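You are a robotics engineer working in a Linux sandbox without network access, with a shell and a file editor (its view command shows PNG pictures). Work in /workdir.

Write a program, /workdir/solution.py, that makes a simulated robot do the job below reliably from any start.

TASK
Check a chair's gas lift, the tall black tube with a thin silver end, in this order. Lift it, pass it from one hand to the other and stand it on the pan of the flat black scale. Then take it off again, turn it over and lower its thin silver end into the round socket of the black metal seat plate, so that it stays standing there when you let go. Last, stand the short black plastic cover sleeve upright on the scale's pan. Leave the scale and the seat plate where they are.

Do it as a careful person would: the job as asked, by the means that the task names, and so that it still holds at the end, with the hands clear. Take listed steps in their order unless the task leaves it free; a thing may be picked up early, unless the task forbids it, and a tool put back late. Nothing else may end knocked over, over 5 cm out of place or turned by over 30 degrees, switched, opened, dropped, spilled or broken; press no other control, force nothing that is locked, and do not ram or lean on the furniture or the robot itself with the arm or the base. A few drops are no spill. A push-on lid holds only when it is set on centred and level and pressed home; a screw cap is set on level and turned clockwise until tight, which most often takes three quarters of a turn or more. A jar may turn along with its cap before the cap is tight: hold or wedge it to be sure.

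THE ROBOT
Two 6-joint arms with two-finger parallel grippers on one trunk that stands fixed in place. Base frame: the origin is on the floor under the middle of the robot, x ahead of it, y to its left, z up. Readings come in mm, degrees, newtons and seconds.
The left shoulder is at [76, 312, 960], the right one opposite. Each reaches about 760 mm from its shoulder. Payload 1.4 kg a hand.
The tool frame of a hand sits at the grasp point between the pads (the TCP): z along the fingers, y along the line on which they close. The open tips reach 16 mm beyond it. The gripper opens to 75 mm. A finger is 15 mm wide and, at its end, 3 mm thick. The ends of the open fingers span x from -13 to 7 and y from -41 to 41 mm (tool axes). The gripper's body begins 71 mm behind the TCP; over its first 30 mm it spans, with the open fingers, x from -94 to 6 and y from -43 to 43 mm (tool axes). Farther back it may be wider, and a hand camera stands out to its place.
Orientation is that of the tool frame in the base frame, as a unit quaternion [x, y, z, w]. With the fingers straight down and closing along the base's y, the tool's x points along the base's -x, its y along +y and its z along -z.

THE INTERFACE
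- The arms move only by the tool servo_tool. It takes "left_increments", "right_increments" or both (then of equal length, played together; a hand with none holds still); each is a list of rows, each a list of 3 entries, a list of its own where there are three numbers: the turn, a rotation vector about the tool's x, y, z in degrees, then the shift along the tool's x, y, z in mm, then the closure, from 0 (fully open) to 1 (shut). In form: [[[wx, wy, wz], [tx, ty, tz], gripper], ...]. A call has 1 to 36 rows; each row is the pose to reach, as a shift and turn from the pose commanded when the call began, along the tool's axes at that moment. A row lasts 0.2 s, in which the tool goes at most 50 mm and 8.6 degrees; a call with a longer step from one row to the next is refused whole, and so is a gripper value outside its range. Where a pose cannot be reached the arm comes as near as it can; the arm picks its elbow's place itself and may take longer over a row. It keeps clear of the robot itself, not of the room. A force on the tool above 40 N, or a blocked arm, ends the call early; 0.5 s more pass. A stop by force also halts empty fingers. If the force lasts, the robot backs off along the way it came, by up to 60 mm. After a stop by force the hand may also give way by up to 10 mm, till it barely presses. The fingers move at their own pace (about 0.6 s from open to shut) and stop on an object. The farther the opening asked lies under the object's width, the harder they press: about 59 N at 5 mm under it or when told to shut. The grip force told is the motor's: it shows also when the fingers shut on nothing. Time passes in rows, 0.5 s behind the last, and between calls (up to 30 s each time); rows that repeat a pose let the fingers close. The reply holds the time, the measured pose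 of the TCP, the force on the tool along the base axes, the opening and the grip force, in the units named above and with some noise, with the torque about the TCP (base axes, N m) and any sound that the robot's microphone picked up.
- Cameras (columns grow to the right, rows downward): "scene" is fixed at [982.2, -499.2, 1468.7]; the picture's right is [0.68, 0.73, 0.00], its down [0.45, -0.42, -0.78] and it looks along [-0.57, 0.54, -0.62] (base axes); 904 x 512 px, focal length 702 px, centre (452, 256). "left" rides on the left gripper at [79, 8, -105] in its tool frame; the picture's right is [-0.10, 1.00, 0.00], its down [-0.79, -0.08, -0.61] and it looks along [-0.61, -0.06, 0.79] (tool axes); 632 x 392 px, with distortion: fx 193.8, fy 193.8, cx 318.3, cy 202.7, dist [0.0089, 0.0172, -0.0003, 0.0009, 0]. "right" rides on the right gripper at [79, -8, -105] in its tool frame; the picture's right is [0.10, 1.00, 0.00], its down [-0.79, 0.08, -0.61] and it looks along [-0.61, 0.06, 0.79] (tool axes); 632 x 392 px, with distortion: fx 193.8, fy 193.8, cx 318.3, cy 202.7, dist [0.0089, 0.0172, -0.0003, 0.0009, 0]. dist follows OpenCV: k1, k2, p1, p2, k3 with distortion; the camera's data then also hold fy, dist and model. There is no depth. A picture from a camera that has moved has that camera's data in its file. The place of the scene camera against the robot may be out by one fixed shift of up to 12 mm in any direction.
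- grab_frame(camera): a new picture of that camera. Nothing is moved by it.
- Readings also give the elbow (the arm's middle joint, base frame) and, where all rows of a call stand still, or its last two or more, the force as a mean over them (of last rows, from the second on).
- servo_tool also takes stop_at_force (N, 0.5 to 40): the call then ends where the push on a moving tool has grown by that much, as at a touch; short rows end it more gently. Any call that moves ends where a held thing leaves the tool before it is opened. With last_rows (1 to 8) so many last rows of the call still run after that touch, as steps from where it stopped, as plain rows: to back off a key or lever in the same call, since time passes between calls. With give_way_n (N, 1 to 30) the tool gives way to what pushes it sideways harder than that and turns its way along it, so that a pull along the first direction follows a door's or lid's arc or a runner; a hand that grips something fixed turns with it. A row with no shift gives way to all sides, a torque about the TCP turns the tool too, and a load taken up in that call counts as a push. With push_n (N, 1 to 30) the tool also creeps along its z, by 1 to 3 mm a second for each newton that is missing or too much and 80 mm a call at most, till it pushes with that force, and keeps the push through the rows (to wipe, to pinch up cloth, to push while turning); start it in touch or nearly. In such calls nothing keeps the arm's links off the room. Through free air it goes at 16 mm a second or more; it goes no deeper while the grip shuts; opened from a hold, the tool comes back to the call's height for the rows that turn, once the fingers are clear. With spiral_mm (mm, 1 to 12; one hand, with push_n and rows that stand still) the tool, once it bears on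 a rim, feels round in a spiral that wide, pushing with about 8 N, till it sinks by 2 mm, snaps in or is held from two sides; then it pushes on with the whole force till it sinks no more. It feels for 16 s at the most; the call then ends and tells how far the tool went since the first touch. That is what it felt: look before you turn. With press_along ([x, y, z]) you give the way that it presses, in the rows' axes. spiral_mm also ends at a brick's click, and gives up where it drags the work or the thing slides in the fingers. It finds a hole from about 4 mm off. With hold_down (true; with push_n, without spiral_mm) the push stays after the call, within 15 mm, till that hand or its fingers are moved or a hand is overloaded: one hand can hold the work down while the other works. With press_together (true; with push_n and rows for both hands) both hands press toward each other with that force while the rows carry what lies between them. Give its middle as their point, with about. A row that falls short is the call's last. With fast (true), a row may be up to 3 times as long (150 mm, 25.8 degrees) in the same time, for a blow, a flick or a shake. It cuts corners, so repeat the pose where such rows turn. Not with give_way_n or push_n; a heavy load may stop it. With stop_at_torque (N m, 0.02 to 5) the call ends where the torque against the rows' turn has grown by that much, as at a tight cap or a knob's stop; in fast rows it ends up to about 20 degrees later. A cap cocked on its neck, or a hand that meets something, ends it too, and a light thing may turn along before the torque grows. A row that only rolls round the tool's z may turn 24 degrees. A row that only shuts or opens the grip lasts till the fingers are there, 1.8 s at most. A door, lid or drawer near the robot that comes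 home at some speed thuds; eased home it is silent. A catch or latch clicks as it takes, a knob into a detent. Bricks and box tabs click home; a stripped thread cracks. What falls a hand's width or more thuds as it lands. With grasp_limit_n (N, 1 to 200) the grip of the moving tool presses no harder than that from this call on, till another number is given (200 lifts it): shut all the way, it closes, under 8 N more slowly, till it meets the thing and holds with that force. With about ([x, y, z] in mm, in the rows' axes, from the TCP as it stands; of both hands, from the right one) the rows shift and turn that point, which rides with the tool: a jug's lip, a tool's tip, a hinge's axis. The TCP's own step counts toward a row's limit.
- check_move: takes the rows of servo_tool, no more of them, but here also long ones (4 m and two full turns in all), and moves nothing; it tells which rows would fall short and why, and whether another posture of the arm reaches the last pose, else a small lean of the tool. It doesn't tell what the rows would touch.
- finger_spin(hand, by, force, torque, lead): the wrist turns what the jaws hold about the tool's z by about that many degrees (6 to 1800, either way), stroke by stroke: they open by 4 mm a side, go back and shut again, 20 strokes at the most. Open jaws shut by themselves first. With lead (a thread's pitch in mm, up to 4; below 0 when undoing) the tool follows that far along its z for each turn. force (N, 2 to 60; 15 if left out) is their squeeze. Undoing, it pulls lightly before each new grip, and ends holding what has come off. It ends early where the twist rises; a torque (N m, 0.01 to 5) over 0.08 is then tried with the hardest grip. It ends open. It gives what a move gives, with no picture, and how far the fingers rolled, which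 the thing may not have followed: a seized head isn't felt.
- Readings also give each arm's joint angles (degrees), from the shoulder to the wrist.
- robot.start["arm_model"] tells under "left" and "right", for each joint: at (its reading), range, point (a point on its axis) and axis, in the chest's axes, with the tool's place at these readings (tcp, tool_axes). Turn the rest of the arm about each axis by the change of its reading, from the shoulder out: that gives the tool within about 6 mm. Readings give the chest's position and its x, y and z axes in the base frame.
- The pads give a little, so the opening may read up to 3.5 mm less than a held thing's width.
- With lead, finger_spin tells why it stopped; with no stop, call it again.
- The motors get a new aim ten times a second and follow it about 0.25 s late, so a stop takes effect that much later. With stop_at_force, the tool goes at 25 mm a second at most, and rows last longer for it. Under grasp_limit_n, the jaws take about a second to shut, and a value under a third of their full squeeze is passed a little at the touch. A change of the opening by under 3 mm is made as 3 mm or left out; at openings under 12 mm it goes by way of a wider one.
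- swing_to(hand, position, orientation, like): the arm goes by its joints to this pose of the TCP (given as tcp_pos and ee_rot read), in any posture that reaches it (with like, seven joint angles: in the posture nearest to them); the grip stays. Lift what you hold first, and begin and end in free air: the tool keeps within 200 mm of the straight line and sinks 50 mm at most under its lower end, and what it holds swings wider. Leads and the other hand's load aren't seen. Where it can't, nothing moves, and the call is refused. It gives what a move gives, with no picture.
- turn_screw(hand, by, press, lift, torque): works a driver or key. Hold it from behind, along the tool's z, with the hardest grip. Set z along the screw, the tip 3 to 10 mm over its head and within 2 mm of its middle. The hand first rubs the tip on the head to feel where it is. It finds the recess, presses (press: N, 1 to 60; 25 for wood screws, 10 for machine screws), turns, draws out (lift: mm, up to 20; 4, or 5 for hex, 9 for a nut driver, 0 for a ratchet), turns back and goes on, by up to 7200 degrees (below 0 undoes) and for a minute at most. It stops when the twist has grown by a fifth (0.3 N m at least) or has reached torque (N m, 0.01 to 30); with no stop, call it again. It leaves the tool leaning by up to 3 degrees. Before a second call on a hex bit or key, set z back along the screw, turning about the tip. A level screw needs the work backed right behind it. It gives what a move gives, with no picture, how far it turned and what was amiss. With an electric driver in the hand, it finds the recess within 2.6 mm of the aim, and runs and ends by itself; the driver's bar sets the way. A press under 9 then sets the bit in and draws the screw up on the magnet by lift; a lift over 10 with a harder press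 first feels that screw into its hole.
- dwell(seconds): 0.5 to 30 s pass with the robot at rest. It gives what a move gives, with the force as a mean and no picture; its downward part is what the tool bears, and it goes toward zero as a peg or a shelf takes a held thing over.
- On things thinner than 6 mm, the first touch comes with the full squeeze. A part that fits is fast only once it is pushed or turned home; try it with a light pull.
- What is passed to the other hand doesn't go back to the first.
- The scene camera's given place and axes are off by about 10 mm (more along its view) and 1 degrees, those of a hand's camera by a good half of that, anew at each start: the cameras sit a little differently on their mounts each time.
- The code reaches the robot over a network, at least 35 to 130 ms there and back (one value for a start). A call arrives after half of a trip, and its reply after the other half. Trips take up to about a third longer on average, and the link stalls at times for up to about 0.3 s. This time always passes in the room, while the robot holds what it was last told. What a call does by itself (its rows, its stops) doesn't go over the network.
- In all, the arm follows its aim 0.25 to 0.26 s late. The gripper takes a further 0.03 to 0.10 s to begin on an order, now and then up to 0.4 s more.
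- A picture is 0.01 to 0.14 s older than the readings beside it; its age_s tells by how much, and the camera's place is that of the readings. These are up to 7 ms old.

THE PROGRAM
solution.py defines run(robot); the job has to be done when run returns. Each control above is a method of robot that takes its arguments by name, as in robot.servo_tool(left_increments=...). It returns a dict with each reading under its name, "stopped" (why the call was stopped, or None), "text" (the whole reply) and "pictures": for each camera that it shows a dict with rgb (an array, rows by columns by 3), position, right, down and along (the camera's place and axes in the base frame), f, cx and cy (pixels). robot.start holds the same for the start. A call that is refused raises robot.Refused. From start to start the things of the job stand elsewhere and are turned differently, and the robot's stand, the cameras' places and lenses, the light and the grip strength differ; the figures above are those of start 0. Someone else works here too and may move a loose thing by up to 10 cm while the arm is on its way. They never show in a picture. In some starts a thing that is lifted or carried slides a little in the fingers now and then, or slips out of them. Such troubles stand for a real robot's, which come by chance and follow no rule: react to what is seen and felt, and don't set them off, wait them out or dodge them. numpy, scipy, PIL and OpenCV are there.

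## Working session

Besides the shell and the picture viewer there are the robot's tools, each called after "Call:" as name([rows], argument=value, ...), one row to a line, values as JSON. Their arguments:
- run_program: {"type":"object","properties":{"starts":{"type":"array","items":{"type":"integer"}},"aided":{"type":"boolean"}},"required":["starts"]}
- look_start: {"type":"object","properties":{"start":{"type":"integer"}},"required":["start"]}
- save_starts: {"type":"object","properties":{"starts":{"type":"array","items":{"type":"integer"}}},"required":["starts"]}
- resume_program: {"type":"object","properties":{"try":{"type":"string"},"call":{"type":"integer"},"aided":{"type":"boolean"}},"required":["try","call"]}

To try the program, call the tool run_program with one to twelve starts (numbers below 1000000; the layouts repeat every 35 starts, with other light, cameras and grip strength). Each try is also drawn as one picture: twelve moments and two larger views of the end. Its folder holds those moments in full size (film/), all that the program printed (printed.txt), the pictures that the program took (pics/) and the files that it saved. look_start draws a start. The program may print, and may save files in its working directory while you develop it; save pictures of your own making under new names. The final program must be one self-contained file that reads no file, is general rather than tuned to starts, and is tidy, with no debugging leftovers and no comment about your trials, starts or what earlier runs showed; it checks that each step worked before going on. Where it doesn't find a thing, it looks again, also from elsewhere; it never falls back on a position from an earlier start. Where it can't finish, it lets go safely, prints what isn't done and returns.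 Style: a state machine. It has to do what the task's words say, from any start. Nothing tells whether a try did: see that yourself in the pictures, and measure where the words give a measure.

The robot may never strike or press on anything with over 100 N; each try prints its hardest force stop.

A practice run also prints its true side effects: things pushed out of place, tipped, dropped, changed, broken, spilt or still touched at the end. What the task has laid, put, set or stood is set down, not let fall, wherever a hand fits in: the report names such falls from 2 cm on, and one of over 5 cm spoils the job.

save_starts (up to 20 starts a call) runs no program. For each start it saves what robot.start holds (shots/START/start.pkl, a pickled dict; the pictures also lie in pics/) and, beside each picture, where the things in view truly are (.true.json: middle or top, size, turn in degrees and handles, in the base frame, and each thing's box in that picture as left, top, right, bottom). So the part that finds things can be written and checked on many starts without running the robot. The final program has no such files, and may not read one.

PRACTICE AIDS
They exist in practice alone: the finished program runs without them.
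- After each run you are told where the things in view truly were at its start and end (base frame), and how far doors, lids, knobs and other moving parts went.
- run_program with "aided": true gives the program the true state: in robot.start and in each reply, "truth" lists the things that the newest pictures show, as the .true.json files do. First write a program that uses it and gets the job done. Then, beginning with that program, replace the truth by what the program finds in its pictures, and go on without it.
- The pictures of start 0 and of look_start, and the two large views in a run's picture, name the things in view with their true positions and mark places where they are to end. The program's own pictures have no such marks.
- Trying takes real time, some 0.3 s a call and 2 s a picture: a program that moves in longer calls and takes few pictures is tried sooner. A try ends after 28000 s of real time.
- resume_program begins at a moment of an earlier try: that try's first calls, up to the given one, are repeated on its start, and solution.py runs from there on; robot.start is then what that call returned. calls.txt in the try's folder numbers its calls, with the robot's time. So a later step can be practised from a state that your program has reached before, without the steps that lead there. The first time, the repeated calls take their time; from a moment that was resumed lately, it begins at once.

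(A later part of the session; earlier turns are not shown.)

```bash
cd /workdir; cat src/a_geom.py src/b_shapes.py
```

```text
import re
from contextlib import contextmanager, suppress

import cv2
import numpy as np
from scipy.spatial.transform import Rotation

UP = np.array([0.0, 0.0, 1.0])


# ---------------------------------------------------------------- geometry

def unit(v):
    v = np.asarray(v, float)
    return v / np.maximum(np.linalg.norm(v, axis=-1, keepdims=True), 1e-12)


def rot(vec):
    """Rotation matrix of a rotation vector in degrees."""
    return cv2.Rodrigues(np.radians(np.asarray(vec, float)).reshape(3, 1))[0]


def rotvec(R):
    """Rotation vector, in degrees, of a rotation matrix."""
    return np.degrees(Rotation.from_matrix(R).as_rotvec())


def turn_about(axis, angle):
    """Rotation matrices about a base axis (0, 1, 2) for an array of angles in degrees."""
    a = np.radians(np.asarray(angle, float))
    i, j = (axis + 1) % 3, (axis + 2) % 3
    R = np.zeros(a.shape + (3, 3))
    R[..., axis, axis] = 1
    R[..., i, i] = R[..., j, j] = np.cos(a)
    R[..., j, i] = np.sin(a)
    R[..., i, j] = -np.sin(a)
    return R


def align(a, b):
    """The smallest rotation that takes direction a to direction b."""
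    a, b = unit(a), unit(b)
    c = np.cross(a, b)
    return rot(unit(c) * np.degrees(np.arctan2(np.linalg.norm(c), a @ b)))


def angle_between(a, b):
    return float(np.degrees(np.arccos(np.clip(unit(a) @ unit(b), -1, 1))))


def pose(R=None, p=None):
    T = np.eye(4)
    if R is not None:
        T[:3, :3] = R
    if p is not None:
        T[:3, 3] = p
    return T


def inverse(T):
    return pose(T[:3, :3].T, -T[:3, :3].T @ T[:3, 3])


def apply(T, points):
    return np.asarray(points, float) @ T[:3, :3].T + T[:3, 3]


def shifted(T, by):
    return pose(T[:3, :3], T[:3, 3] + by)


def turned(T, R, about):
    """T turned by R (base axes) about a point."""
    return pose(R @ T[:3, :3], about + R @ (T[:3, 3] - about))


def blend(A, B, s):
    R = A[:3, :3] @ rot(s * rotvec(A[:3, :3].T @ B[:3, :3]))
    return pose(R, A[:3, 3] + s * (B[:3, 3] - A[:3, 3]))


def gap_between(A, B):
    """Distance and angle between two poses."""
    return np.linalg.norm(A[:3, 3] - B[:3, 3]), np.linalg.norm(rotvec(A[:3, :3].T @ B[:3, :3]))


LEVEL = np.array([[0.0, 0, 1], [0, 1, 0], [-1, 0, 0]])


def tool_axes(heading, dip, roll=0.0):
    """Tool axes with the fingers toward a heading and dipped; at roll 0 the camera hangs below."""
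    return turn_about(2, heading) @ turn_about(1, dip) @ turn_about(0, roll) @ LEVEL


class Kinematics:
    """Closed-form kinematics of one arm.

    A posture is [yaw, shoulder, elbow, wrist pitch, wrist yaw, roll] in degrees; at zero the
    upper arm stands upright and the forearm and the fingers point ahead."""

    JOINTS = [0, 1, 3, 4, 5, 6]
    ZERO = np.array([0.0, 0, 90, 0, 90, 0])
    LEAST_BEND = 12.0

    def __init__(self, model, chest):
        at, points, axes, ranges = (np.array(model[k], float)[self.JOINTS]
                                    for k in ("at", "point", "axis", "range"))
        T, P, A = np.eye(4), [], []
        for i in range(6):
            P.append(apply(T, points[i]))
            A.append(T[:3, :3] @ axes[i])
            T = T @ turned(np.eye(4), rot(unit(axes[i]) * (self.ZERO[i] - at[i])), points[i])
        tcp = apply(T, model["tcp"])
        self.sign = np.sign([A[0][2], A[1][1], A[2][1], A[3][1], A[4][2], A[5][0]])
        self.low, self.high = np.sort((ranges - self.ZERO[:, None]) * self.sign[:, None], axis=1).T
        self.foot = np.array([P[0][0], P[0][1], P[1][2]]) + chest
        self.out = P[1][0] - P[0][0]
        self.upper = P[2][2] - P[1][2]
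        fore = P[3] - P[2]
        self.fore = np.hypot(fore[0], fore[2])
        self.crank = np.degrees(np.arctan2(fore[2], fore[0]))
        self.wrist = P[4][0] - P[3][0]
        self.hand = np.array([P[5][2] - tcp[2], 0, tcp[0] - P[4][0]])

    def posture(self, readings):
        return (np.array(readings, float)[self.JOINTS] - self.ZERO) * self.sign

    def readings(self, q):
        return np.insert(q * self.sign + self.ZERO, 2, 0.0)

    def within_limits(self, q):
        return np.clip(q, self.low + 0.3, self.high - 0.3)

    def chain(self, q):
        """Shoulder, elbow, wrist pitch and wrist yaw points, the wrist link's axes, the tool pose."""
        q = np.asarray(q, float)
        yaw = turn_about(2, q[..., 0])
        shoulder = self.foot + yaw[..., 0] * self.out
        elbow = shoulder + (yaw @ turn_about(1, q[..., 1]))[..., 2] * self.upper
        pitch = elbow + (yaw @ turn_about(1, q[..., 1] + q[..., 2] - self.crank))[..., 0] * self.fore
        link = yaw @ turn_about(1, q[..., 1:4].sum(-1))
        centre = pitch + link[..., 0] * self.wrist
        T = np.zeros(q.shape[:-1] + (4, 4))
        T[..., :3, :3] = link @ turn_about(2, q[..., 4]) @ turn_about(0, q[..., 5]) @ LEVEL
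        T[..., :3, 3] = centre + T[..., :3, :3] @ self.hand
        T[..., 3, 3] = 1
        return shoulder, elbow, pitch, centre, link, T

    def forward(self, q):
        return self.chain(q)[-1]

    def solve(self, T):
        """Elbow-up postures for tool poses, and by how many mm each pose is out of reach.

        A straight elbow is hard to hold, so it keeps a least bend."""
        R = T[..., :3, :3]
        centre = T[..., :3, 3] - R @ self.hand - self.foot
        yaw = np.degrees(np.arctan2(centre[..., 1], centre[..., 0]))
        M = turn_about(2, -yaw) @ R @ LEVEL.T
        dip = np.arctan2(-M[..., 2, 0], M[..., 0, 0])
        side = np.degrees(np.arcsin(np.clip(M[..., 1, 0], -1, 1)))
        roll = np.degrees(np.arctan2(-M[..., 1, 2], M[..., 1, 1]))
        r = np.hypot(centre[..., 0], centre[..., 1]) - self.out - self.wrist * np.cos(dip)
        h = centre[..., 2] + self.wrist * np.sin(dip)
        d = np.hypot(r, h)
        cosine = (d * d - self.upper ** 2 - self.fore ** 2) / (2 * self.upper * self.fore)
        bend = np.arccos(np.clip(cosine, -1, np.cos(np.radians(self.LEAST_BEND))))
        across, along = self.fore * np.sin(bend), self.upper + self.fore * np.cos(bend)
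        shoulder = np.degrees(np.arctan2(r, h) - np.arctan2(across, along))
        elbow = np.degrees(bend) - 90 + self.crank
        q = np.stack([yaw, shoulder, elbow, np.degrees(dip) - shoulder - elbow, side, roll], -1)
        return q, np.maximum(d - np.hypot(across, along), 0)

    def bend(self, q):
        return q[..., 2] + 90 - self.crank

    def slack(self, q):
        """Degrees left to the nearest joint limit."""
        return np.minimum(q - self.low, self.high - q).min(-1)


# ---------------------------------------------------------------- the parts (mm, origin under their middle)

TABLE = 715.0


def rounded_box(width, length, corner, centre=(0, 0), step=2.0):
    """Points round a rounded rectangle and their outward normals, in the plane z = 0."""
    points, normals = [], []
    half = np.array([width, length]) / 2 - corner
    for k, sign in enumerate(((1, 1), (-1, 1), (-1, -1), (1, -1))):
        a = np.radians(90 * k + np.arange(0.5, max(int(corner * 1.6 / step), 1)) * 90 / max(int(corner * 1.6 / step), 1))
        arc = np.c_[np.cos(a), np.sin(a)]
        n = np.array([-np.sin(k * np.pi / 2), np.cos(k * np.pi / 2)])
        count = max(int(2 * half[k % 2] / step), 1)
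        run = (np.arange(0.5, count) * 2 * half[k % 2] / count)[:, None] * [-n[1], n[0]]
        points += [half * sign + corner * arc, half * sign + corner * n + run]
        normals += [arc, np.tile(n, (count, 1))]
    points, normals = np.concatenate(points) + centre, np.concatenate(normals)
    return np.c_[points, 0 * points[:, 0]], np.c_[normals, 0 * points[:, 0]]


def slab_outline(rim, bottom, top, eye):
    """The silhouette of an upright prism: its lower edge where it faces the eye, else its upper."""
    points, normals = rim
    facing = ((eye - points) * normals).sum(1) > 0
    return points + np.where(facing, bottom, top)[:, None] * UP, np.cross(UP, normals), normals


def lathe_outline(profile, eye, step=2.0):
    """The silhouette of a body turned about z, from its (radius, height) corners bottom up."""
    profile = np.array(profile, float)
    runs = np.diff(profile, axis=0)
    faces = np.r_[[[0, -1]], unit(runs)[:, ::-1] * [1, -1], [[0, 1]]]
    toward, away = np.arctan2(eye[1], eye[0]), np.hypot(eye[0], eye[1])
    parts = []
    for (r, z), below, above in zip(profile, faces, faces[1:]):
        if below[0] * above[1] - below[1] * above[0] > 0.3:
            a = toward + np.arange(0, 2 * np.pi, step / r)
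            radial = np.c_[np.cos(a), np.sin(a), 0 * a]
            sight = np.c_[away * np.cos(a - toward) - r, 0 * a + eye[2] - z]
            on = radial[(sight @ below) * (sight @ above) < 0]
            mean = unit(below + above)
            parts.append((r * on + z * UP, np.cross(UP, on), mean[0] * on + mean[1] * UP))
    for start, run, face in zip(profile, runs, faces[1:]):
        cosine = (start[0] - face[1] * (eye[2] - start[1]) / max(face[0], 1e-6)) / away
        if abs(cosine) < 1 and run[1] > 2 * step:
            line = start + np.arange(step / 2, run[1], step)[:, None] / run[1] * run
            for a in toward + np.arccos(cosine) * np.array([-1, 1]):
                radial = np.array([np.cos(a), np.sin(a), 0])
                parts.append((line[:, :1] * radial + line[:, 1:] * UP,
                              np.tile(unit(run[0] * radial + run[1] * UP), (len(line), 1)), np.tile(radial, (len(line), 1))))
    return joined(parts)


def joined(parts):
    return tuple(np.concatenate(column) for column in zip(*parts))


def unhidden(outline, eye, capsules):
    """The outline without the points that have one of the capsules in front of or behind them."""
    far = eye + 2 * (outline[0] - eye)
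    keep = (segment_distance(eye, far[:, None], capsules[:, :3], capsules[:, 3:6]) > capsules[:, 6]).all(1)
    return tuple(column[keep] for column in outline)


def only(outline, keep):
    return tuple(column[keep] for column in outline)


def grid_of(xs, ys, zs):
    return np.stack(np.meshgrid(xs, ys, zs), -1).reshape(-1, 3).astype(float)


class Shape:
    """A body's outline for a given eye, capsules round its bulk, and points on its black faces.

    An outline is three arrays: points, tangents, and directions toward the brighter side.
    A glossy round side mirrors its surroundings at the very edge; gloss is the mm that this blurs."""

    capsules = np.zeros((0, 7))
    black = np.zeros((0, 3))
    slab = None
    BALANCE = MIDDLE = gloss = 0.0
    either_way = False

    def rough_outline(self, eye):
        return self.outline(eye)


class Round(Shape):
    """A thing that is turned about its z axis, and that the hands take; MIDDLE is that of its black part."""

    RADIUS, gloss = 0.0, 1.1

    def radius_at(self, height):
        return self.RADIUS

    def fills(self, gap, height):
        """Whether fingers that are shut on the thing at some height would stand so far apart."""
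        return -9 < gap - 2 * self.radius_at(height) < 5


class Lift(Round):
    name = "gas lift"
    LENGTH, TUBE, RADIUS, ROD, MIDDLE = 290.0, 191.0, 24.8, 14.0, 95.5
    WEIGHT, BALANCE, SQUEEZE = 9.3, 118.0, 200
    capsules = np.array([[0, 0, 18, 0, 0, 176, 26], [0, 0, 205, 0, 0, 280, 15.0]])
    black = grid_of([-11, 11], [-11, 11], np.arange(20, 180, 17))

    def radius_at(self, height):
        return self.ROD if height > self.TUBE else self.RADIUS

    def outline(self, eye):
        tube = lathe_outline([(21.8, 0), (self.RADIUS, 30), (self.RADIUS, self.TUBE)], eye)
        return unhidden(tube, eye, np.array([[0, 0, 200, 0, 0, 280, 17.0]]))


class Rod(Shape):
    """The lift's thin end mirrors the room, so its edges may be lighter or darker."""

    either_way = True

    def outline(self, eye):
        rod = lathe_outline([(Lift.ROD, Lift.TUBE + 8), (Lift.ROD, Lift.LENGTH)], eye)
        return unhidden(only(rod, rod[0][:, 2] > Lift.TUBE + 8.5), eye, Lift.capsules[:1])


class Cover(Round):
    name = "cover sleeve"
    RADIUS, WALL, LENGTH, MIDDLE = 33.3, 62.0, 77.0, 37.0
    WEIGHT, BALANCE, SQUEEZE = 0.6, 35.0, 14
    capsules = np.array([[0, 0, 26, 0, 0, 51, 39.0]])
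    black = grid_of([-12, 12], [-12, 12], [20, 38, 56])

    def outline(self, eye):
        return lathe_outline([(self.RADIUS, 0), (self.RADIUS, self.WALL), (27.8, self.LENGTH)], eye)


class Scale(Shape):
    name = "scale"
    HEIGHT, PAN, PAN_SIZE = 18.0, np.array([0, 18.0, 18.0]), np.array([146.0, 140.0])
    RIM = rounded_box(170, 220, 22)
    slab = np.array([85.0, 110.0, HEIGHT])
    DISPLAY = rounded_box(60, 24, 0.5, (0, -86.2))
    black = grid_of([-65, -22, 22, 65], [-55, -10, 35, 75], [18])

    def rough_outline(self, eye):
        return slab_outline(self.RIM, 0, self.HEIGHT, eye)

    def outline(self, eye):
        rim = slab_outline(self.RIM, 0, self.HEIGHT - 1, eye)
        display = slab_outline((self.DISPLAY[0], -self.DISPLAY[1]), self.HEIGHT, self.HEIGHT, eye)
        return joined([only(rim, (unit(eye - rim[0]) * rim[2]).sum(1) < -0.08), display])


class Plate(Shape):
    name = "seat plate"
    SOCKET, RIM_HEIGHT, FLOOR_HEIGHT = np.array([0, -45.0, 0]), 62.0, 31.0
    RIM = rounded_box(184, 264, 20)
    slab = np.array([92.0, 132.0, 3.0])
    HANDLE, BORE = rounded_box(62, 32, 5, (201, -45)), rounded_box(28.02, 28.02, 14, SOCKET[:2])
    SLOTS = [rounded_box(9, 22, 0.5, (x, y)) for x in (-68, 68) for y in (-110, 110)]
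    capsules = np.array([[0, 52, 38, 0, 52, 45, 35], [0, -45, 35, 0, -45, 45, 27],
                         [-18, -65, 14, -18, 65, 14, 22], [18, -65, 14, 18, 65, 14, 22],
                         [35, -45, 16, 170, -45, 30, 8], [178, -52, 33, 225, -52, 37, 11], [178, -38, 33, 225, -38, 37, 11.0]])
    black = grid_of([-75, -55, 55, 75], [-85, -15, 40, 85], [2])

    def rough_outline(self, eye):
        return slab_outline(self.RIM, 0, 2.5, eye)

    def outline(self, eye):
        slots = [slab_outline((points, -normals), 0, 2.5, eye) for points, normals in self.SLOTS]
        return joined([unhidden(joined([self.rough_outline(eye)] + slots), eye, self.capsules),
                       unhidden(slab_outline(self.HANDLE, 30, 39, eye), eye, self.capsules[[0, 1, 4]]),
                       unhidden(slab_outline(self.BORE, self.RIM_HEIGHT, self.RIM_HEIGHT, eye), eye, self.capsules[:1])])


class Chest(Shape):
    """The robot's own cross beam, in the base frame: it pins the scene camera to the robot."""

    LOW, HIGH = np.array([-79, -432.9, 794.3]), np.array([162.5, 432.9, 858.0])

    def outline(self, eye):
        size, middle = self.HIGH - self.LOW, (self.HIGH + self.LOW) / 2
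        return slab_outline(rounded_box(size[0], size[1], 1, middle[:2], step=8), self.LOW[2], self.HIGH[2], eye)


class Fingers(Shape):
    """The fingers as the hand's own camera sees them, in the tool frame."""

    INNER = np.array([[5, 0, 14.2], [-4.5, 0, 14.3], [-16.8, 0, 0.7], [-43.2, 0, -40]])
    OUTER = np.array([[6.3, 2.7, 14.2], [8.3, 6.4, -15.6], [10.3, 16.3, -45]])
    BULK = np.r_[INNER, OUTER, [[7, 0, 16], [-62, 0, -68], [12, 22, -55], [12, 24, -72], [12, 0, -72], [-50, 24, -72]]]
    BODY = grid_of([-94, 12], [-48, 48], [-104, -62])
    either_way = True

    def __init__(self, gap):
        self.gap = gap

    def sides(self, points):
        return [(points + [0, self.gap / 2, 0]) * [1, side, 1] for side in (-1, 1)]

    def outline(self, eye):
        parts = []
        for line, side in zip(self.sides(self.INNER) + self.sides(self.OUTER), (1.0, -1.0, -1.0, 1.0)):
            for a, b in zip(line, line[1:]):
                s = np.arange(0.5, np.linalg.norm(b - a), 1.3)[:, None]
                parts.append((a + s * unit(b - a), np.tile(unit(b - a), (len(s), 1)), np.tile([0, side, 0], (len(s), 1))))
        return joined(parts)
```

```bash
cd /workdir; cat src/c_vision.py
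```

```text
# ---------------------------------------------------------------- fitting outlines to pictures

EDGE_BIAS = np.array([0.5, 0.15, 0.15])
WIDE_SEARCH = ((7, 1.1), (4, 0.7), (4, 0.35), (2, 0.2), (2, 0.08))


class Node:
    """A pose with a Gaussian prior, riding on a parent.

    The columns of root are the one-sigma ways it may deviate: a shift in mm, then a turn in
    degrees about its own origin, both in the parent's axes."""

    def __init__(self, mean, root=None, parent=None, shape=None):
        self.parent, self.shape = parent, shape
        self.reset(mean, np.zeros((6, 0)) if root is None else root)

    def reset(self, mean, root):
        self.mean, self.root = mean, root
        self.z, self.covariance = np.zeros(root.shape[1]), np.eye(root.shape[1])

    def commit(self, drift):
        """Make the fitted pose the prior, with its doubt and a drift (a root) on top."""
        variances, ways = np.linalg.eigh(self.root @ self.covariance @ self.root.T + drift @ drift.T)
        keep = variances > 1e-8
        self.reset(self.local(), ways[:, keep] * np.sqrt(variances[keep]))

    def measured(self, point, height, sigma):
        """Take in that a point which rides on this node is at some height."""
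        h = self.motion(point[None])[0, 2]
        gain = self.covariance @ h / (h @ self.covariance @ h + sigma ** 2)
        self.z, self.covariance = self.z + gain * (height - point[2]), self.covariance - np.outer(gain, h @ self.covariance)

    def local(self):
        d = self.root @ self.z
        return pose(rot(d[3:]) @ self.mean[:3, :3], self.mean[:3, 3] + d[:3])

    def world(self):
        return self.local() if self.parent is None else self.parent.world() @ self.local()

    def rides_on(self, other):
        return self is other or (self.parent is not None and self.parent.rides_on(other))

    def motion(self, points):
        """How points that ride on this node move with each of its unknowns."""
        axes = np.eye(3) if self.parent is None else self.parent.world()[:3, :3]
        shift, turn = axes @ self.root[:3], np.radians(axes @ self.root[3:])
        arm = points - self.world()[:3, 3]
        return shift + np.cross(turn.T[None], arm[:, None]).transpose(0, 2, 1)


def spread(*sigmas, about=(0, 0, 0)):
    """A prior's root from the sigmas of x, y, z and of three turns about a point; zero locks one."""
    root = np.diag(np.array(sigmas, float))
    root[:3, 3:] = np.cross(about, np.radians(root[3:, 3:]).T).T
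    return root[:, np.array(sigmas) > 0]


def segment_distance(a, b, c, d):
    """Distances between segments ab and cd (broadcast)."""
    u, v, w = b - a, d - c, a - c
    uu, vv = np.maximum((u * u).sum(-1), 1e-9), np.maximum((v * v).sum(-1), 1e-9)
    uv, uw, vw = (u * v).sum(-1), (u * w).sum(-1), (v * w).sum(-1)
    s = np.clip((uv * vw - vv * uw) / np.maximum(uu * vv - uv * uv, 1e-6), 0, 1)
    t = np.clip((uv * s + vw) / vv, 0, 1)
    s = np.clip((uv * t - uw) / uu, 0, 1)
    return np.linalg.norm(w + s[..., None] * u - t[..., None] * v, axis=-1)


def moved_capsules(T, capsules):
    """Capsules are rows of two end points and a radius."""
    return np.c_[apply(T, capsules[:, :3]), apply(T, capsules[:, 3:6]), capsules[:, 6]]


def capsule_distance(moving, fixed):
    """Distances from each moving capsule to the nearest fixed one."""
    m = moving[..., None, :]
    if len(fixed) == 0:
        return np.full(moving.shape[:-1], np.inf)
    return (segment_distance(m[..., :3], m[..., 3:6], fixed[:, :3], fixed[:, 3:6]) - m[..., 6] - fixed[:, 6]).min(-1)


class View:
    """One picture, the node of its camera and what is known to stand in the way."""

    BINS = 24

    def __init__(self, picture, node, blockers=None):
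        self.node, self.rgb = node, np.asarray(picture["rgb"])[..., :3]
        self.blockers = np.zeros((0, 7)) if blockers is None else blockers
        self.focal = np.array([picture["f"], picture.get("fy", picture["f"])], float)
        self.centre = np.array([picture["cx"], picture["cy"]], float) - 0.5
        self.dist = np.array(picture.get("dist", np.zeros(5)), float)
        grey = self.rgb.astype(np.float32) @ np.float32([0.5, 0.4, 0.1])
        self.grey, self.light = cv2.GaussianBlur(grey, (0, 0), 0.6), cv2.GaussianBlur(grey ** 2, (0, 0), 0.6)
        self.size, self.dark = np.array(self.grey.shape[::-1]), 0.55 * np.percentile(self.grey, 70)
        self.clear = np.zeros(self.grey.shape, np.uint8)
        self.clear[3:-3, 3:-3] = 1
        self.maps = {}

    def eye(self):
        return self.node.world()[:3, 3]

    def pixels(self, local):
        """Pixels of points given in the camera's axes."""
        xy = np.clip(local[..., :2] / np.maximum(local[..., 2:], 1e-3), -4, 4)
        if self.dist.any():
            k1, k2, p1, p2, k3 = self.dist
            x, y = xy[..., 0], xy[..., 1]
            r = x * x + y * y
            xy = np.stack([x * k + 2 * p1 * x * y + p2 * (r + 2 * x * x),
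                           y * k + 2 * p2 * x * y + p1 * (r + 2 * y * y)], -1)
        return np.where(local[..., 2:] > 5, xy * self.focal + self.centre, -1e4)

    def project(self, points):
        return self.pixels(apply(inverse(self.node.world()), points))

    def index(self, uv):
        ij = np.clip(np.rint(uv), 0, self.size - 1).astype(np.intp)
        return ij[..., 1], ij[..., 0]

    def frames(self, points):
        return self.clear[self.index(self.project(points))] > 0

    def sees(self, points, blockers=None):
        """Which points lie in the picture with nothing known in front of them."""
        seen = self.frames(points)
        caps = self.blockers if blockers is None else np.r_[self.blockers, blockers]
        if len(caps) and seen.any():
            d = segment_distance(self.eye(), points[seen][:, None], caps[:, :3], caps[:, 3:6])
            seen[seen] = (d > caps[:, 6]).all(1)
        return seen

    def normals(self, points, tangents, outward):
        """Pixels of outline points and the outline's outward normals in the picture."""
        uv = self.project(points)
        t = unit(self.project(points + 0.2 * tangents) - uv)
        n = np.stack([t[..., 1], -t[..., 0]], -1)
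        return uv, n * np.sign((n * (self.project(points + 0.2 * outward) - uv)).sum(-1, keepdims=True))

    def bins(self, normals):
        return np.rint(np.arctan2(normals[..., 1], normals[..., 0]) / (2 * np.pi) * self.BINS).astype(int) % self.BINS

    def edge_map(self, reach):
        """For each direction, how near each pixel is to an edge that gets brighter that way."""
        if reach not in self.maps:
            level = np.log(cv2.GaussianBlur(self.grey, (0, 0), 0.7) + 25)
            gx, gy = (cv2.Sobel(level, cv2.CV_32F, *d) / 8 for d in ((1, 0), (0, 1)))
            size = np.hypot(gx, gy) + 1e-6
            strength = size ** 2 / (size ** 2 + 0.07 ** 2)
            disc = cv2.getStructuringElement(cv2.MORPH_ELLIPSE, (2 * reach - 1,) * 2)
            layers = []
            for a in np.arange(self.BINS) * 2 * np.pi / self.BINS:
                match = np.exp(14 * ((gx * np.float32(np.cos(a)) + gy * np.float32(np.sin(a))) / size - 1))
                layer = cv2.dilate(cv2.GaussianBlur(strength * match, (0, 0), 0.8), disc)
                layers.append((cv2.GaussianBlur(layer, (0, 0), 0.6 * reach) * 255).astype(np.uint8) * self.clear)
            self.maps[reach] = np.array(layers)
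        return self.maps[reach]

    def find_edges(self, uv, n, reach, either=False):
        """Offsets along the normals to the likeliest edge within reach, and how clear each is."""
        steps = np.arange(-reach - 1, reach + 1.1, 0.5)
        line = uv[:, None] + steps[:, None] * n[:, None]
        side = np.stack([-n[:, 1], n[:, 0]], -1)[:, None]
        profile = sum(cv2.remap(self.light, (line + k * side).astype(np.float32), None, cv2.INTER_LINEAR,
                                borderMode=cv2.BORDER_REPLICATE) for k in (-1, 0, 1)) / 3
        slope = profile[:, 2:] - profile[:, :-2]
        slope = np.abs(slope) if either else slope
        contrast = 0.6 * slope / (profile[:, 1:-1] + 1500)
        mid = slope[:, 1:-1]
        peak = (mid >= slope[:, :-2]) & (mid > slope[:, 2:]) & (mid > 0)
        clarity = contrast[:, 1:-1] ** 2 / (contrast[:, 1:-1] ** 2 + 0.07 ** 2) * peak
        best = (clarity * np.exp(-0.4 * (steps[2:-2] / reach) ** 2)).argmax(1)
        i = np.arange(len(uv))
        a, b, c = slope[i, best], slope[i, best + 1], slope[i, best + 2]
        fine = np.clip(0.5 * (a - c) / np.minimum(a - 2 * b + c, -1e-6), -0.5, 0.5)
        return steps[2:-2][best] + 0.5 * fine, clarity[i, best]


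class Sighting:
    """The outline of one body in one view."""

    def __init__(self, view, body, others=()):
        self.view, self.body, self.others = view, body, others

    def trace(self):
        """Work out which outline points should show, about two pixels apart."""
        view, T = self.view, self.body.world()
        local, tangents, outward = self.body.shape.outline(apply(inverse(T), view.eye()))
        points, tangents = apply(T, local), tangents @ T[:3, :3].T
        uv, n = view.normals(points, tangents, outward @ T[:3, :3].T)
        if isinstance(self.body.shape, Fingers):
            keep = np.ones(len(uv), bool)
        else:
            keep = view.sees(points, np.concatenate(
                [np.zeros((0, 7))] + [moved_capsules(o.world(), o.shape.capsules) for o in self.others]))
        cells = (np.floor(uv / 2.5) @ [1, 4096]) * 8 + view.bins(n) // 4
        keep &= np.isin(np.arange(len(uv)), np.unique(cells, return_index=True)[1])
        self.local, self.uv, self.n = local[keep], uv[keep], n[keep]
        return len(self.local)

    def measure(self, reach):
        self.edge, self.clarity = np.zeros((0, 2)), np.zeros(0)
        if self.trace():
            offset, self.clarity = self.view.find_edges(self.uv, self.n, reach, self.body.shape.either_way)
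            self.edge = self.uv + offset[:, None] * self.n

    def flow(self, nodes):
        """Pixels of the outline points and how they move with the unknowns of the nodes."""
        points = apply(self.body.world(), self.local)
        uv = self.view.project(points[None] + 0.1 * np.eye(4, 3, -1)[:, None])
        slope = (uv[1:] - uv[0]).transpose(1, 2, 0) / 0.1
        parts = [(int(self.body.rides_on(k)) - int(self.view.node.rides_on(k))) for k in nodes]
        return uv[0], np.concatenate([sign * slope @ k.motion(points) if sign else np.zeros((len(points), 2, len(k.z)))
                                      for sign, k in zip(parts, nodes)], 2)

    def support(self):
        """How many outline points lie on an edge, how many should show, and how many are lost in the dark."""
        self.measure(2)
        distance = np.linalg.norm(apply(self.body.world(), self.local) - self.view.eye(), axis=1)
        slack = np.clip(self.body.shape.gloss * self.view.focal[0] / distance, 0.8, 1.4)
        hits = np.minimum(self.clarity * 2, 1) * np.exp(-0.5 * ((self.edge - self.uv) ** 2).sum(1) / slack ** 2)
        sides = [self.view.grey[self.view.index(self.uv + step * self.n)] for step in (-3, 3)]
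        return hits.sum(), len(hits), (1 - hits) @ (np.maximum(*sides) < self.view.dark)


def support(sightings):
    return np.sum([s.support() for s in sightings], axis=0)


def advance(nodes, step):
    for node in nodes:
        node.z, step = node.z + step[:len(node.z)], step[len(node.z):]


def refine(sightings, nodes, reaches=(5, 3, 2, 2)):
    """Pull the nodes onto the edges; each is left with the covariance of its unknowns.

    A whole outline may look swollen or shifted by a part of a pixel, and that is allowed for."""
    for reach in reaches:
        for s in sightings:
            s.measure(reach)
        for _ in range(3):
            z = np.concatenate([k.z for k in nodes])
            H, g = np.eye(len(z)), -z
            for s in sightings:
                if len(s.local):
                    uv, flow = s.flow(nodes)
                    J, miss = np.einsum("ni,nik->nk", s.n, flow), ((s.edge - uv) * s.n).sum(1)
                    w = s.clarity / (1 + (miss / (0.35 * reach)) ** 2) ** 2 / (0.35 * reach) ** 2
                    bias = EDGE_BIAS * np.c_[np.ones(len(w)), s.n]
                    both = np.c_[J, miss].T * w
                    sums = both @ np.c_[J, miss] - both @ bias @ np.linalg.solve((bias.T * w) @ bias + np.eye(3), (both @ bias).T)
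                    H, g = H + sums[:-1, :-1], g + sums[:-1, -1]
            advance(nodes, np.linalg.solve(H, g))
    covariance, ends = np.linalg.inv(H), np.cumsum([len(k.z) for k in nodes])
    for node, end in zip(nodes, ends):
        node.covariance = covariance[end - len(node.z):end, end - len(node.z):end]


def search(sightings, nodes, rounds=((4, 1.0), (4, 0.45), (2, 0.25), (2, 0.1)), tries=2500):
    """Look through the nodes' priors for where the outlines lie best on edges."""
    random = np.random.default_rng(0)
    for reach, width in rounds:
        live = [s for s in sightings if s.trace()]
        if not live:
            return
        z = np.concatenate([k.z for k in nodes])
        steps = random.normal(size=(tries, len(z))) * width * random.uniform(0.3, 1.3, (tries, 1))
        steps[0] = 0
        score = -0.5 * ((z + steps) ** 2).sum(1)
        for s in live:
            stride = len(s.local) // 90 + 1
            uv, flow = (a[::stride] for a in s.flow(nodes))
            rows, cols = s.view.index(uv + (flow @ steps.T).transpose(2, 0, 1))
            score += s.view.edge_map(reach)[s.view.bins(s.n[::stride]), rows, cols].sum(1) * stride / 255
        advance(nodes, steps[score.argmax()])


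def blackness(view, body):
    """The share of a body's black faces that is clearly darker than the table round it."""
    T = body.world()
    points = apply(T, body.shape.black)
    points = points[view.sees(points)]
    ring = turn_about(2, np.arange(0, 360, 10))[:, :, 0] * np.tile([120, 200], 18)[:, None] + [T[0, 3], T[1, 3], TABLE]
    ring = ring[view.sees(ring)]
    if len(points) == 0 or len(ring) == 0:
        return 0.0
    table = np.percentile(view.grey[view.index(view.project(ring))], 65)
    return float(np.mean(view.grey[view.index(view.project(points))] < 0.7 * table))


def scan(view, shape, rests, area, ground, count=8, step=8.0, tile=128.0):
    """The places where the shape's outline best meets edges.

    rests are the poses to try at each spot; ground gives the spots' heights, nan where there is no room."""
    to_camera, edges, found = inverse(view.node.world()), view.edge_map(4), []
    offsets = grid_of(*[np.arange(-tile / 2, tile / 2, step)] * 2, [0])
    for centre in grid_of(np.arange(area[0], area[1], tile) + tile / 2, np.arange(area[2], area[3], tile) + tile / 2, [TABLE]):
        rise = ground(centre + offsets) - TABLE
        spots = (offsets + rise[:, None] * UP)[np.isfinite(rise)]
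        if len(spots) == 0 or not view.sees(centre + 1.5 * offsets[::7] + 20 * UP).any():
            continue
        for rest in rests:
            T = shifted(rest, centre)
            outline = shape.rough_outline(apply(inverse(T), view.eye()))
            points, tangents, outward = only(outline, np.linspace(0, len(outline[0]) - 1, 40).astype(int))
            points = apply(T, points)
            bins = view.bins(view.normals(points, tangents @ T[:3, :3].T, outward @ T[:3, :3].T)[1])
            local = apply(to_camera, points).astype(np.float32) + (spots @ to_camera[:3, :3].T).astype(np.float32)[:, None]
            rows, cols = view.index(view.pixels(local))
            score = edges[bins, rows, cols].sum(1) / np.maximum(view.clear[rows, cols].sum(1), 28)
            found.append((score.max(), shifted(T, spots[score.argmax()])))
    best = []
    for _, T in sorted(found, key=lambda f: -f[0]):
        if all(d > 30 or a > 20 for d, a in (gap_between(T, B) for B in best)):
            best.append(T)
        if len(best) == count:
            break
    return best
```

```bash
cd /workdir; cat src/d_arm.py
```

```text
# ---------------------------------------------------------------- the arms

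class Trouble(Exception):
    """A step did not go as it should."""


def camera_pose(picture):
    axes = np.column_stack([picture["right"], picture["down"], picture["along"]])
    return pose(Rotation.from_matrix(axes).as_matrix(), picture["position"])


def between(a, b, step=2.5):
    return np.linspace(a, b, int(np.abs(b - a).max() / step) + 2)


def eased(poses, mm, degrees):
    """Indices into a dense list of poses that make rows with a gentle start and a creeping stop."""
    steps = np.array([gap_between(a, b) for a, b in zip(poses, poses[1:])]) / [mm, degrees]
    way, marks = np.r_[0, np.cumsum(np.linalg.norm(steps, axis=1) + 1e-6)], [0.0]
    while marks[-1] < way[-1]:
        marks.append(marks[-1] + np.clip(min(len(marks) / 3, 0.3 * (way[-1] - marks[-1])), 0.07, 1))
    return np.interp(marks[1:], way, np.arange(len(way)))


def play(commands, **options):
    """Send equally long lists of commanded postures, one for each arm that is to move, and come to rest."""
    arms = list(commands)
    commands = {arm: arm.kin.within_limits(np.r_[c, [c[-1]] * 2]) for arm, c in commands.items()}
    while len(commands[arms[0]]):
        reply = arms[0].robot.servo_tool(**{arm.name + "_increments": arm.rows(commands[arm][:36]) for arm in arms}, **options)
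        short = re.search(r"out of reach.*?row (\d+).*", reply["text"])
        done = int(short[1]) if short else 36
        for arm in arms:
            arm.aim, commands[arm] = commands[arm][:done][-1], commands[arm][done:]
        for arm in (arms[0], arms[0].other):
            arm.read(reply)
        if reply["stopped"] or short:
            for arm in arms:
                arm.aim = arm.q if reply["stopped"] else arm.aim
                arm.sore_spots.append(arm.q)
            raise Trouble(reply["stopped"] or short[0])


class Arm:
    """One arm: what it reads, what it was told, and where its hand truly is.

    The true hand is the read posture plus an error in each joint, a shift of the whole and a
    small turn of the tool; these twelve errors are learnt from the pictures. They tend to cancel
    where the hand points down in front of the shoulder. The joints are springs with friction, so
    a command has to lead its posture; each joint's law for that is learnt from the moves."""

    HAND_DOWN = np.array([0, 10, -5, 85, 0, 0.0])
    FIRST_DOUBT = np.array([0.7, 0.7, 0.9, 3.0, 1.8, 2.0, 3.0, 3.0, 3.0, 0.4, 0.4, 0.4])
    PLAY = np.array([0.2, 0.25, 0.25, 0.6, 0.6, 0.6, 0.9, 0.9, 0.9, 0.15, 0.15, 0.15])
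    STIFFNESS = np.array([80.0, 80, 80, 10, 10, 10])
    FRICTION = np.array([[0.17, 0.02, 0.18, 0.2, 0.17, 0.2], [0.06, 0.068, 0.065, 0.035, 0.035, 0.05]])
    OWN_WEIGHT, OWN_BALANCE = np.array([0, 33, 15, 8, 8, 0.0]), (-44, 0, -110)
    RUN_UP = np.array([0.35, 0.3, 0.5, 0.6, 0.6, 0.6])
    TREMOR = np.array([0.5, -1.2, 0.9, -1.0, 1.0, 1.0])

    def __init__(self, robot, name):
        self.robot, self.name, self.other = robot, name, None
        self.kin = Kinematics(robot.start["arm_model"][name], np.array(robot.start["chest position"]))
        root = np.diag(self.FIRST_DOUBT)
        root[6:9, :6] = -self.twists(self.HAND_DOWN)[:3] * self.FIRST_DOUBT[:6]
        self.error, self.doubt = np.zeros(12), root @ root.T
        self.law = np.c_[np.ones(6), self.FRICTION.T, np.zeros(6)]
        self.law_doubt = np.tile(np.diag([0.05, 0.07, 0.012, 0.2]) ** 2, (6, 1, 1))
        self.closure, self.load, self.bearing, self.sample_view = 0.0, None, 0.0, None
        self.hand, self.sore_spots = Node(np.eye(4)), []
        self.read(robot.start)
        self.aim, self.seen_at = self.q, self.q
        self.nominal_mount = inverse(self.hand.world()) @ camera_pose(robot.start["pictures"][name])
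        self.mount = Node(self.nominal_mount, spread(4.5, 4.5, 5.5, 0.35, 0.35, 0.35), self.hand)

    def read(self, reply):
        self.gap, self.squeeze = reply[self.name + "_finger_gap"], reply[self.name + "_gripper_force"]
        q = self.kin.posture(reply[self.name + "_joint angles"])
        J = self.twists(q)[:3]
        self.q = q + J.T @ np.linalg.solve(J @ J.T + 4 * np.eye(3), reply[self.name + "_tcp_pos"] - self.kin.forward(q)[:3, 3])
        self.place_hand()

    # -- where the hand truly is

    def twists(self, q, point=(0, 0, 0)):
        """The shift of a point of the tool, and the tool's turn, for one degree of each joint."""
        shoulder, elbow, pitch, centre, link, T = self.kin.chain(q)
        axes = np.stack([0 * elbow + UP] + [link[..., 1]] * 3 + [link[..., 2], T[..., :3, 2]], -2)
        pivots = np.stack([0 * elbow + self.kin.foot, shoulder, elbow, pitch, centre, centre], -2)
        at = T[..., :3, 3] + T[..., :3, :3] @ np.asarray(point, float)
        return np.swapaxes(np.concatenate([np.radians(np.cross(axes, at[..., None, :] - pivots)), axes], -1), -1, -2)

    def pose_at(self, q):
        """Where the hand truly is at read postures."""
        return pose(None, self.error[6:9]) @ self.kin.forward(q + self.error[:6]) @ pose(rot(self.error[9:]))

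    def posture_for(self, T):
        """The read postures that truly put the hand at T, and by how much they are out of reach."""
        q, short = self.kin.solve(pose(None, -self.error[6:9]) @ T @ pose(rot(-self.error[9:])))
        return q - self.error[:6], short

    def place_hand(self):
        T = self.pose_at(self.q)
        self.doubt_root = np.linalg.cholesky(self.doubt)
        ways = np.c_[self.twists(self.q + self.error[:6]), np.eye(6, 3), np.r_[np.zeros((3, 3)), T[:3, :3]]]
        self.hand.reset(T, ways @ self.doubt_root)

    def loosen(self, share):
        self.doubt = self.doubt + np.diag((share * self.PLAY) ** 2)
        self.place_hand()

    def before_looking(self):
        moved = np.abs(self.q - self.seen_at).max()
        self.loosen(min(0.05 + 0.25 * min(moved, 1) + moved / 40, 1.3))
        self.seen_at = self.q

    def after_looking(self):
        """Take over what was found out about the hand."""
        T = self.hand.world()
        self.error = self.error + self.doubt_root @ self.hand.z
        self.doubt = self.doubt_root @ self.hand.covariance @ self.doubt_root.T + 1e-6 * np.eye(12)
        bare = self.kin.forward(self.q + self.error[:6])
        self.error[6:] = np.r_[T[:3, 3] - bare[:3, 3], rotvec(bare[:3, :3].T @ T[:3, :3])]
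        self.place_hand()

    # -- bulk

    LINKS, FINGERS, CAMERA, LOAD = slice(4), slice(6, 10), 15, slice(16, None)

    def hand_capsules(self, gap=None):
        """The fingers, the gripper's body, the camera's stalk and the camera, in the tool frame."""
        y = (self.gap if gap is None else gap) / 2
        eye = self.nominal_mount[:3, 3] + [5, 0, -7]
        fingers = [[1, s * (y + 2), 10, 3, s * (y + 14), -55, 6] for s in (-1, 1)]
        fingers += [[-6, s * (y + 2), 9, -52, s * (y + 14), -60, 7] for s in (-1, 1)]
        wide = max(y + 8, 30)
        return np.array(fingers + [[x, -wide, -88, x, wide, -88, 18] for x in (-10, -44, -78)]
                        + [[-44, 0, -115, -44, 0, -160, 33], [-20, 0, -150, *eye, 7], [*eye, *eye, 15.5]])

    def capsules(self, q, gap=None, load=None):
        """Capsules round the arm at read postures: its links, the wrist, the hand, then a load (shape, grip)."""
        shoulder, elbow, pitch, centre, link, _ = self.kin.chain(q + self.error[:6])
        pitch, centre = pitch + self.error[6:9], centre + self.error[6:9]
        crank = elbow + 33 * unit(np.cross(pitch - elbow, link[..., 1])) + 0.16 * (pitch - elbow)
        links = [(shoulder - 70 * UP, shoulder, 45), (shoulder, elbow, 45),
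                 (crank - 26 * link[..., 1], crank + 26 * link[..., 1], 50), (crank, pitch, 46),
                 (pitch, centre, 36), (centre, centre + 45 * link[..., 2], 33)]
        links = np.stack([np.concatenate([a, b, np.full(a.shape[:-1] + (1,), r)], -1) for a, b, r in links], -2)
        parts = self.hand_capsules(gap)
        if load is not None:
            parts = np.r_[parts, moved_capsules(load[1], load[0].capsules)]
        T = self.pose_at(q)
        ends = [np.einsum("...ij,kj->...ki", T[..., :3, :3], parts[:, k:k + 3]) + T[..., None, :3, 3] for k in (0, 3)]
        return np.concatenate([links, np.concatenate(ends + [0 * ends[0][..., :1] + parts[:, 6:]], -1)], -2)

    def carried(self):
        return None if self.load is None else (self.load.shape, self.load.local())

    def holds(self):
        return self.closure > 0 and self.gap > 12 and self.squeeze > 2

    # -- moving

    def wind_up(self, q, point, weight):
        """The degrees by which each joint's spring is wound up to bear a weight at a point of the tool."""
        rise = self.twists(q + self.error[:6], point)[..., 2, :]
        return np.degrees(np.degrees(rise) / 1000 * weight / self.STIFFNESS)

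    def sag(self, q, load):
        """The degrees by which each joint's command has to lead to bear a load (shape, grip)."""
        return 0 * q if load is None else self.wind_up(q, apply(load[1], load[0].BALANCE * UP), load[0].WEIGHT)

    def terms(self, q, way):
        """The terms of the joints' laws: sag, plain friction, friction that grows with torque, an offset."""
        sag = self.sag(q, self.carried()) * self.bearing
        torque = np.abs(sag + self.wind_up(q, self.OWN_BALANCE, self.OWN_WEIGHT))
        return np.stack([sag, 0 * sag + way, torque * way, 0 * sag + 1], -1)

    def command(self, q, way=0.0):
        """The commands that hold postures, with the borne share of the load, when reached going one way."""
        return q + (self.terms(q, way) * self.law).sum(-1)

    def learn(self, way, noise, moved):
        """Bring the joints' laws into line with where a move through free air came to rest."""
        miss = self.aim - self.command(self.q, way)
        if np.abs(miss).max() < 2.0 and self.kin.bend(self.q) > 28:
            self.law_doubt = self.law_doubt + np.diag([0, 0.3, 0, 1]) ** 2 * (0.08 + min(moved / 80, 0.25)) ** 2
            h = self.terms(self.q, way)
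            spread_h = np.einsum("jab,jb->ja", self.law_doubt, h)
            gain = spread_h / ((h * spread_h).sum(1) + noise ** 2)[:, None]
            self.law = self.law + gain * miss[:, None]
            self.law[:, 1:3] = np.maximum(self.law[:, 1:3], [0.02, 0.01])
            self.law_doubt = self.law_doubt - gain[:, :, None] * spread_h[:, None, :]

    def rows(self, commands):
        steps = inverse(self.kin.forward(self.aim)) @ self.kin.forward(commands)
        return [[rotvec(step[:3, :3]).tolist(), step[:3, 3].tolist(), self.closure] for step in steps]

    def follow(self, path, mm=28.0, degrees=5.5, free=True):
        """Go through read postures; free says that nothing is touched on the way."""
        corners = np.r_[[self.q], path]
        dense = np.concatenate([[self.q]] + [between(a, b, 1.0)[1:] for a, b in zip(corners, corners[1:])])
        resting, anchor = self.command(self.q), self.q
        ways = [np.clip((self.aim - resting) / (self.command(self.q, 1.0) - resting), -1, 1)]
        for q in dense[1:]:
            moves = np.abs(q - anchor) > 0.04
            ways.append(np.where(moves, np.sign(q - anchor), ways[-1]))
            anchor = np.where(moves, q, anchor)
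        commands = np.r_[[self.aim], self.command(dense[1:], np.array(ways[1:]))]
        at = eased(self.kin.forward(commands), mm, degrees)
        play({self: np.column_stack([np.interp(at, np.arange(len(dense)), column) for column in commands.T])})
        if free:
            moved = np.abs(self.q - dense[0])
            self.learn(ways[-1], np.where(moved > 0.1, 0.03 + mm / 250, 0.2), moved.max())

    def line(self, T, mm=16.0, free=True):
        """Bring the hand straight to a pose."""
        here = self.hand.world()
        path = self.posture_for(np.array([blend(here, T, s) for s in np.linspace(0, 1, 13)[1:]]))[0]
        if np.abs(np.diff(np.r_[[self.q], path], axis=0)).max() > 28 or self.kin.slack(path).min() < -3:
            raise Trouble(f"the {self.name} arm can't go straight on")
        self.follow(path, mm, mm / 5, free)

    def run_up(self, start, end):
        """Come to a posture from beyond another, with every joint going one way: that repeats best."""
        self.follow([start - self.RUN_UP * np.where(end - start > -0.15, 1, -1), end], 7.0, 1.4)

    def go_on(self, start, end, count=20):
        """Carry the last move on, slowly, by the step between two postures."""
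        play({self: np.linspace(self.aim, self.aim + self.command(end) - self.command(start), count + 1)[1:]})

    def tremble(self, count=10):
        """A dying tremor, which frees what sticks."""
        s = np.arange(count + 1)[:, None]
        play({self: self.aim + self.TREMOR * (-1) ** s * (1 - s / count)})

    def shift_load(self, bearing, T=None, count=7):
        """Commands that take up or give off the load's weight, with the hand where it is or at T."""
        self.bearing = bearing
        self.loosen(1.0)
        return np.linspace(self.aim, self.command(self.q if T is None else self.posture_for(T)[0]), count + 1)[1:]

    def bear_again(self):
        """Bear the whole load where the hand is; the command is given outright, as a stop leaves it unknown."""
        if self.bearing < 1:
            play({self: self.shift_load(1.0)})
        aim = self.kin.within_limits(self.command(self.q))
        T = self.kin.forward(aim)
        with suppress(self.robot.Refused):
            reply = self.robot.swing_to(hand=self.name, position=T[:3, 3].tolist(), like=self.kin.readings(aim).tolist(),
                                        orientation=Rotation.from_matrix(T[:3, :3]).as_quat().tolist())
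            self.read(reply)
            self.aim = self.q if reply["stopped"] else aim

    def wait(self, rows, **options):
        play({self: np.array([self.aim] * rows)}, **options)

    def grip(self, closure, **options):
        self.closure = closure
        self.wait(4, **options)
```

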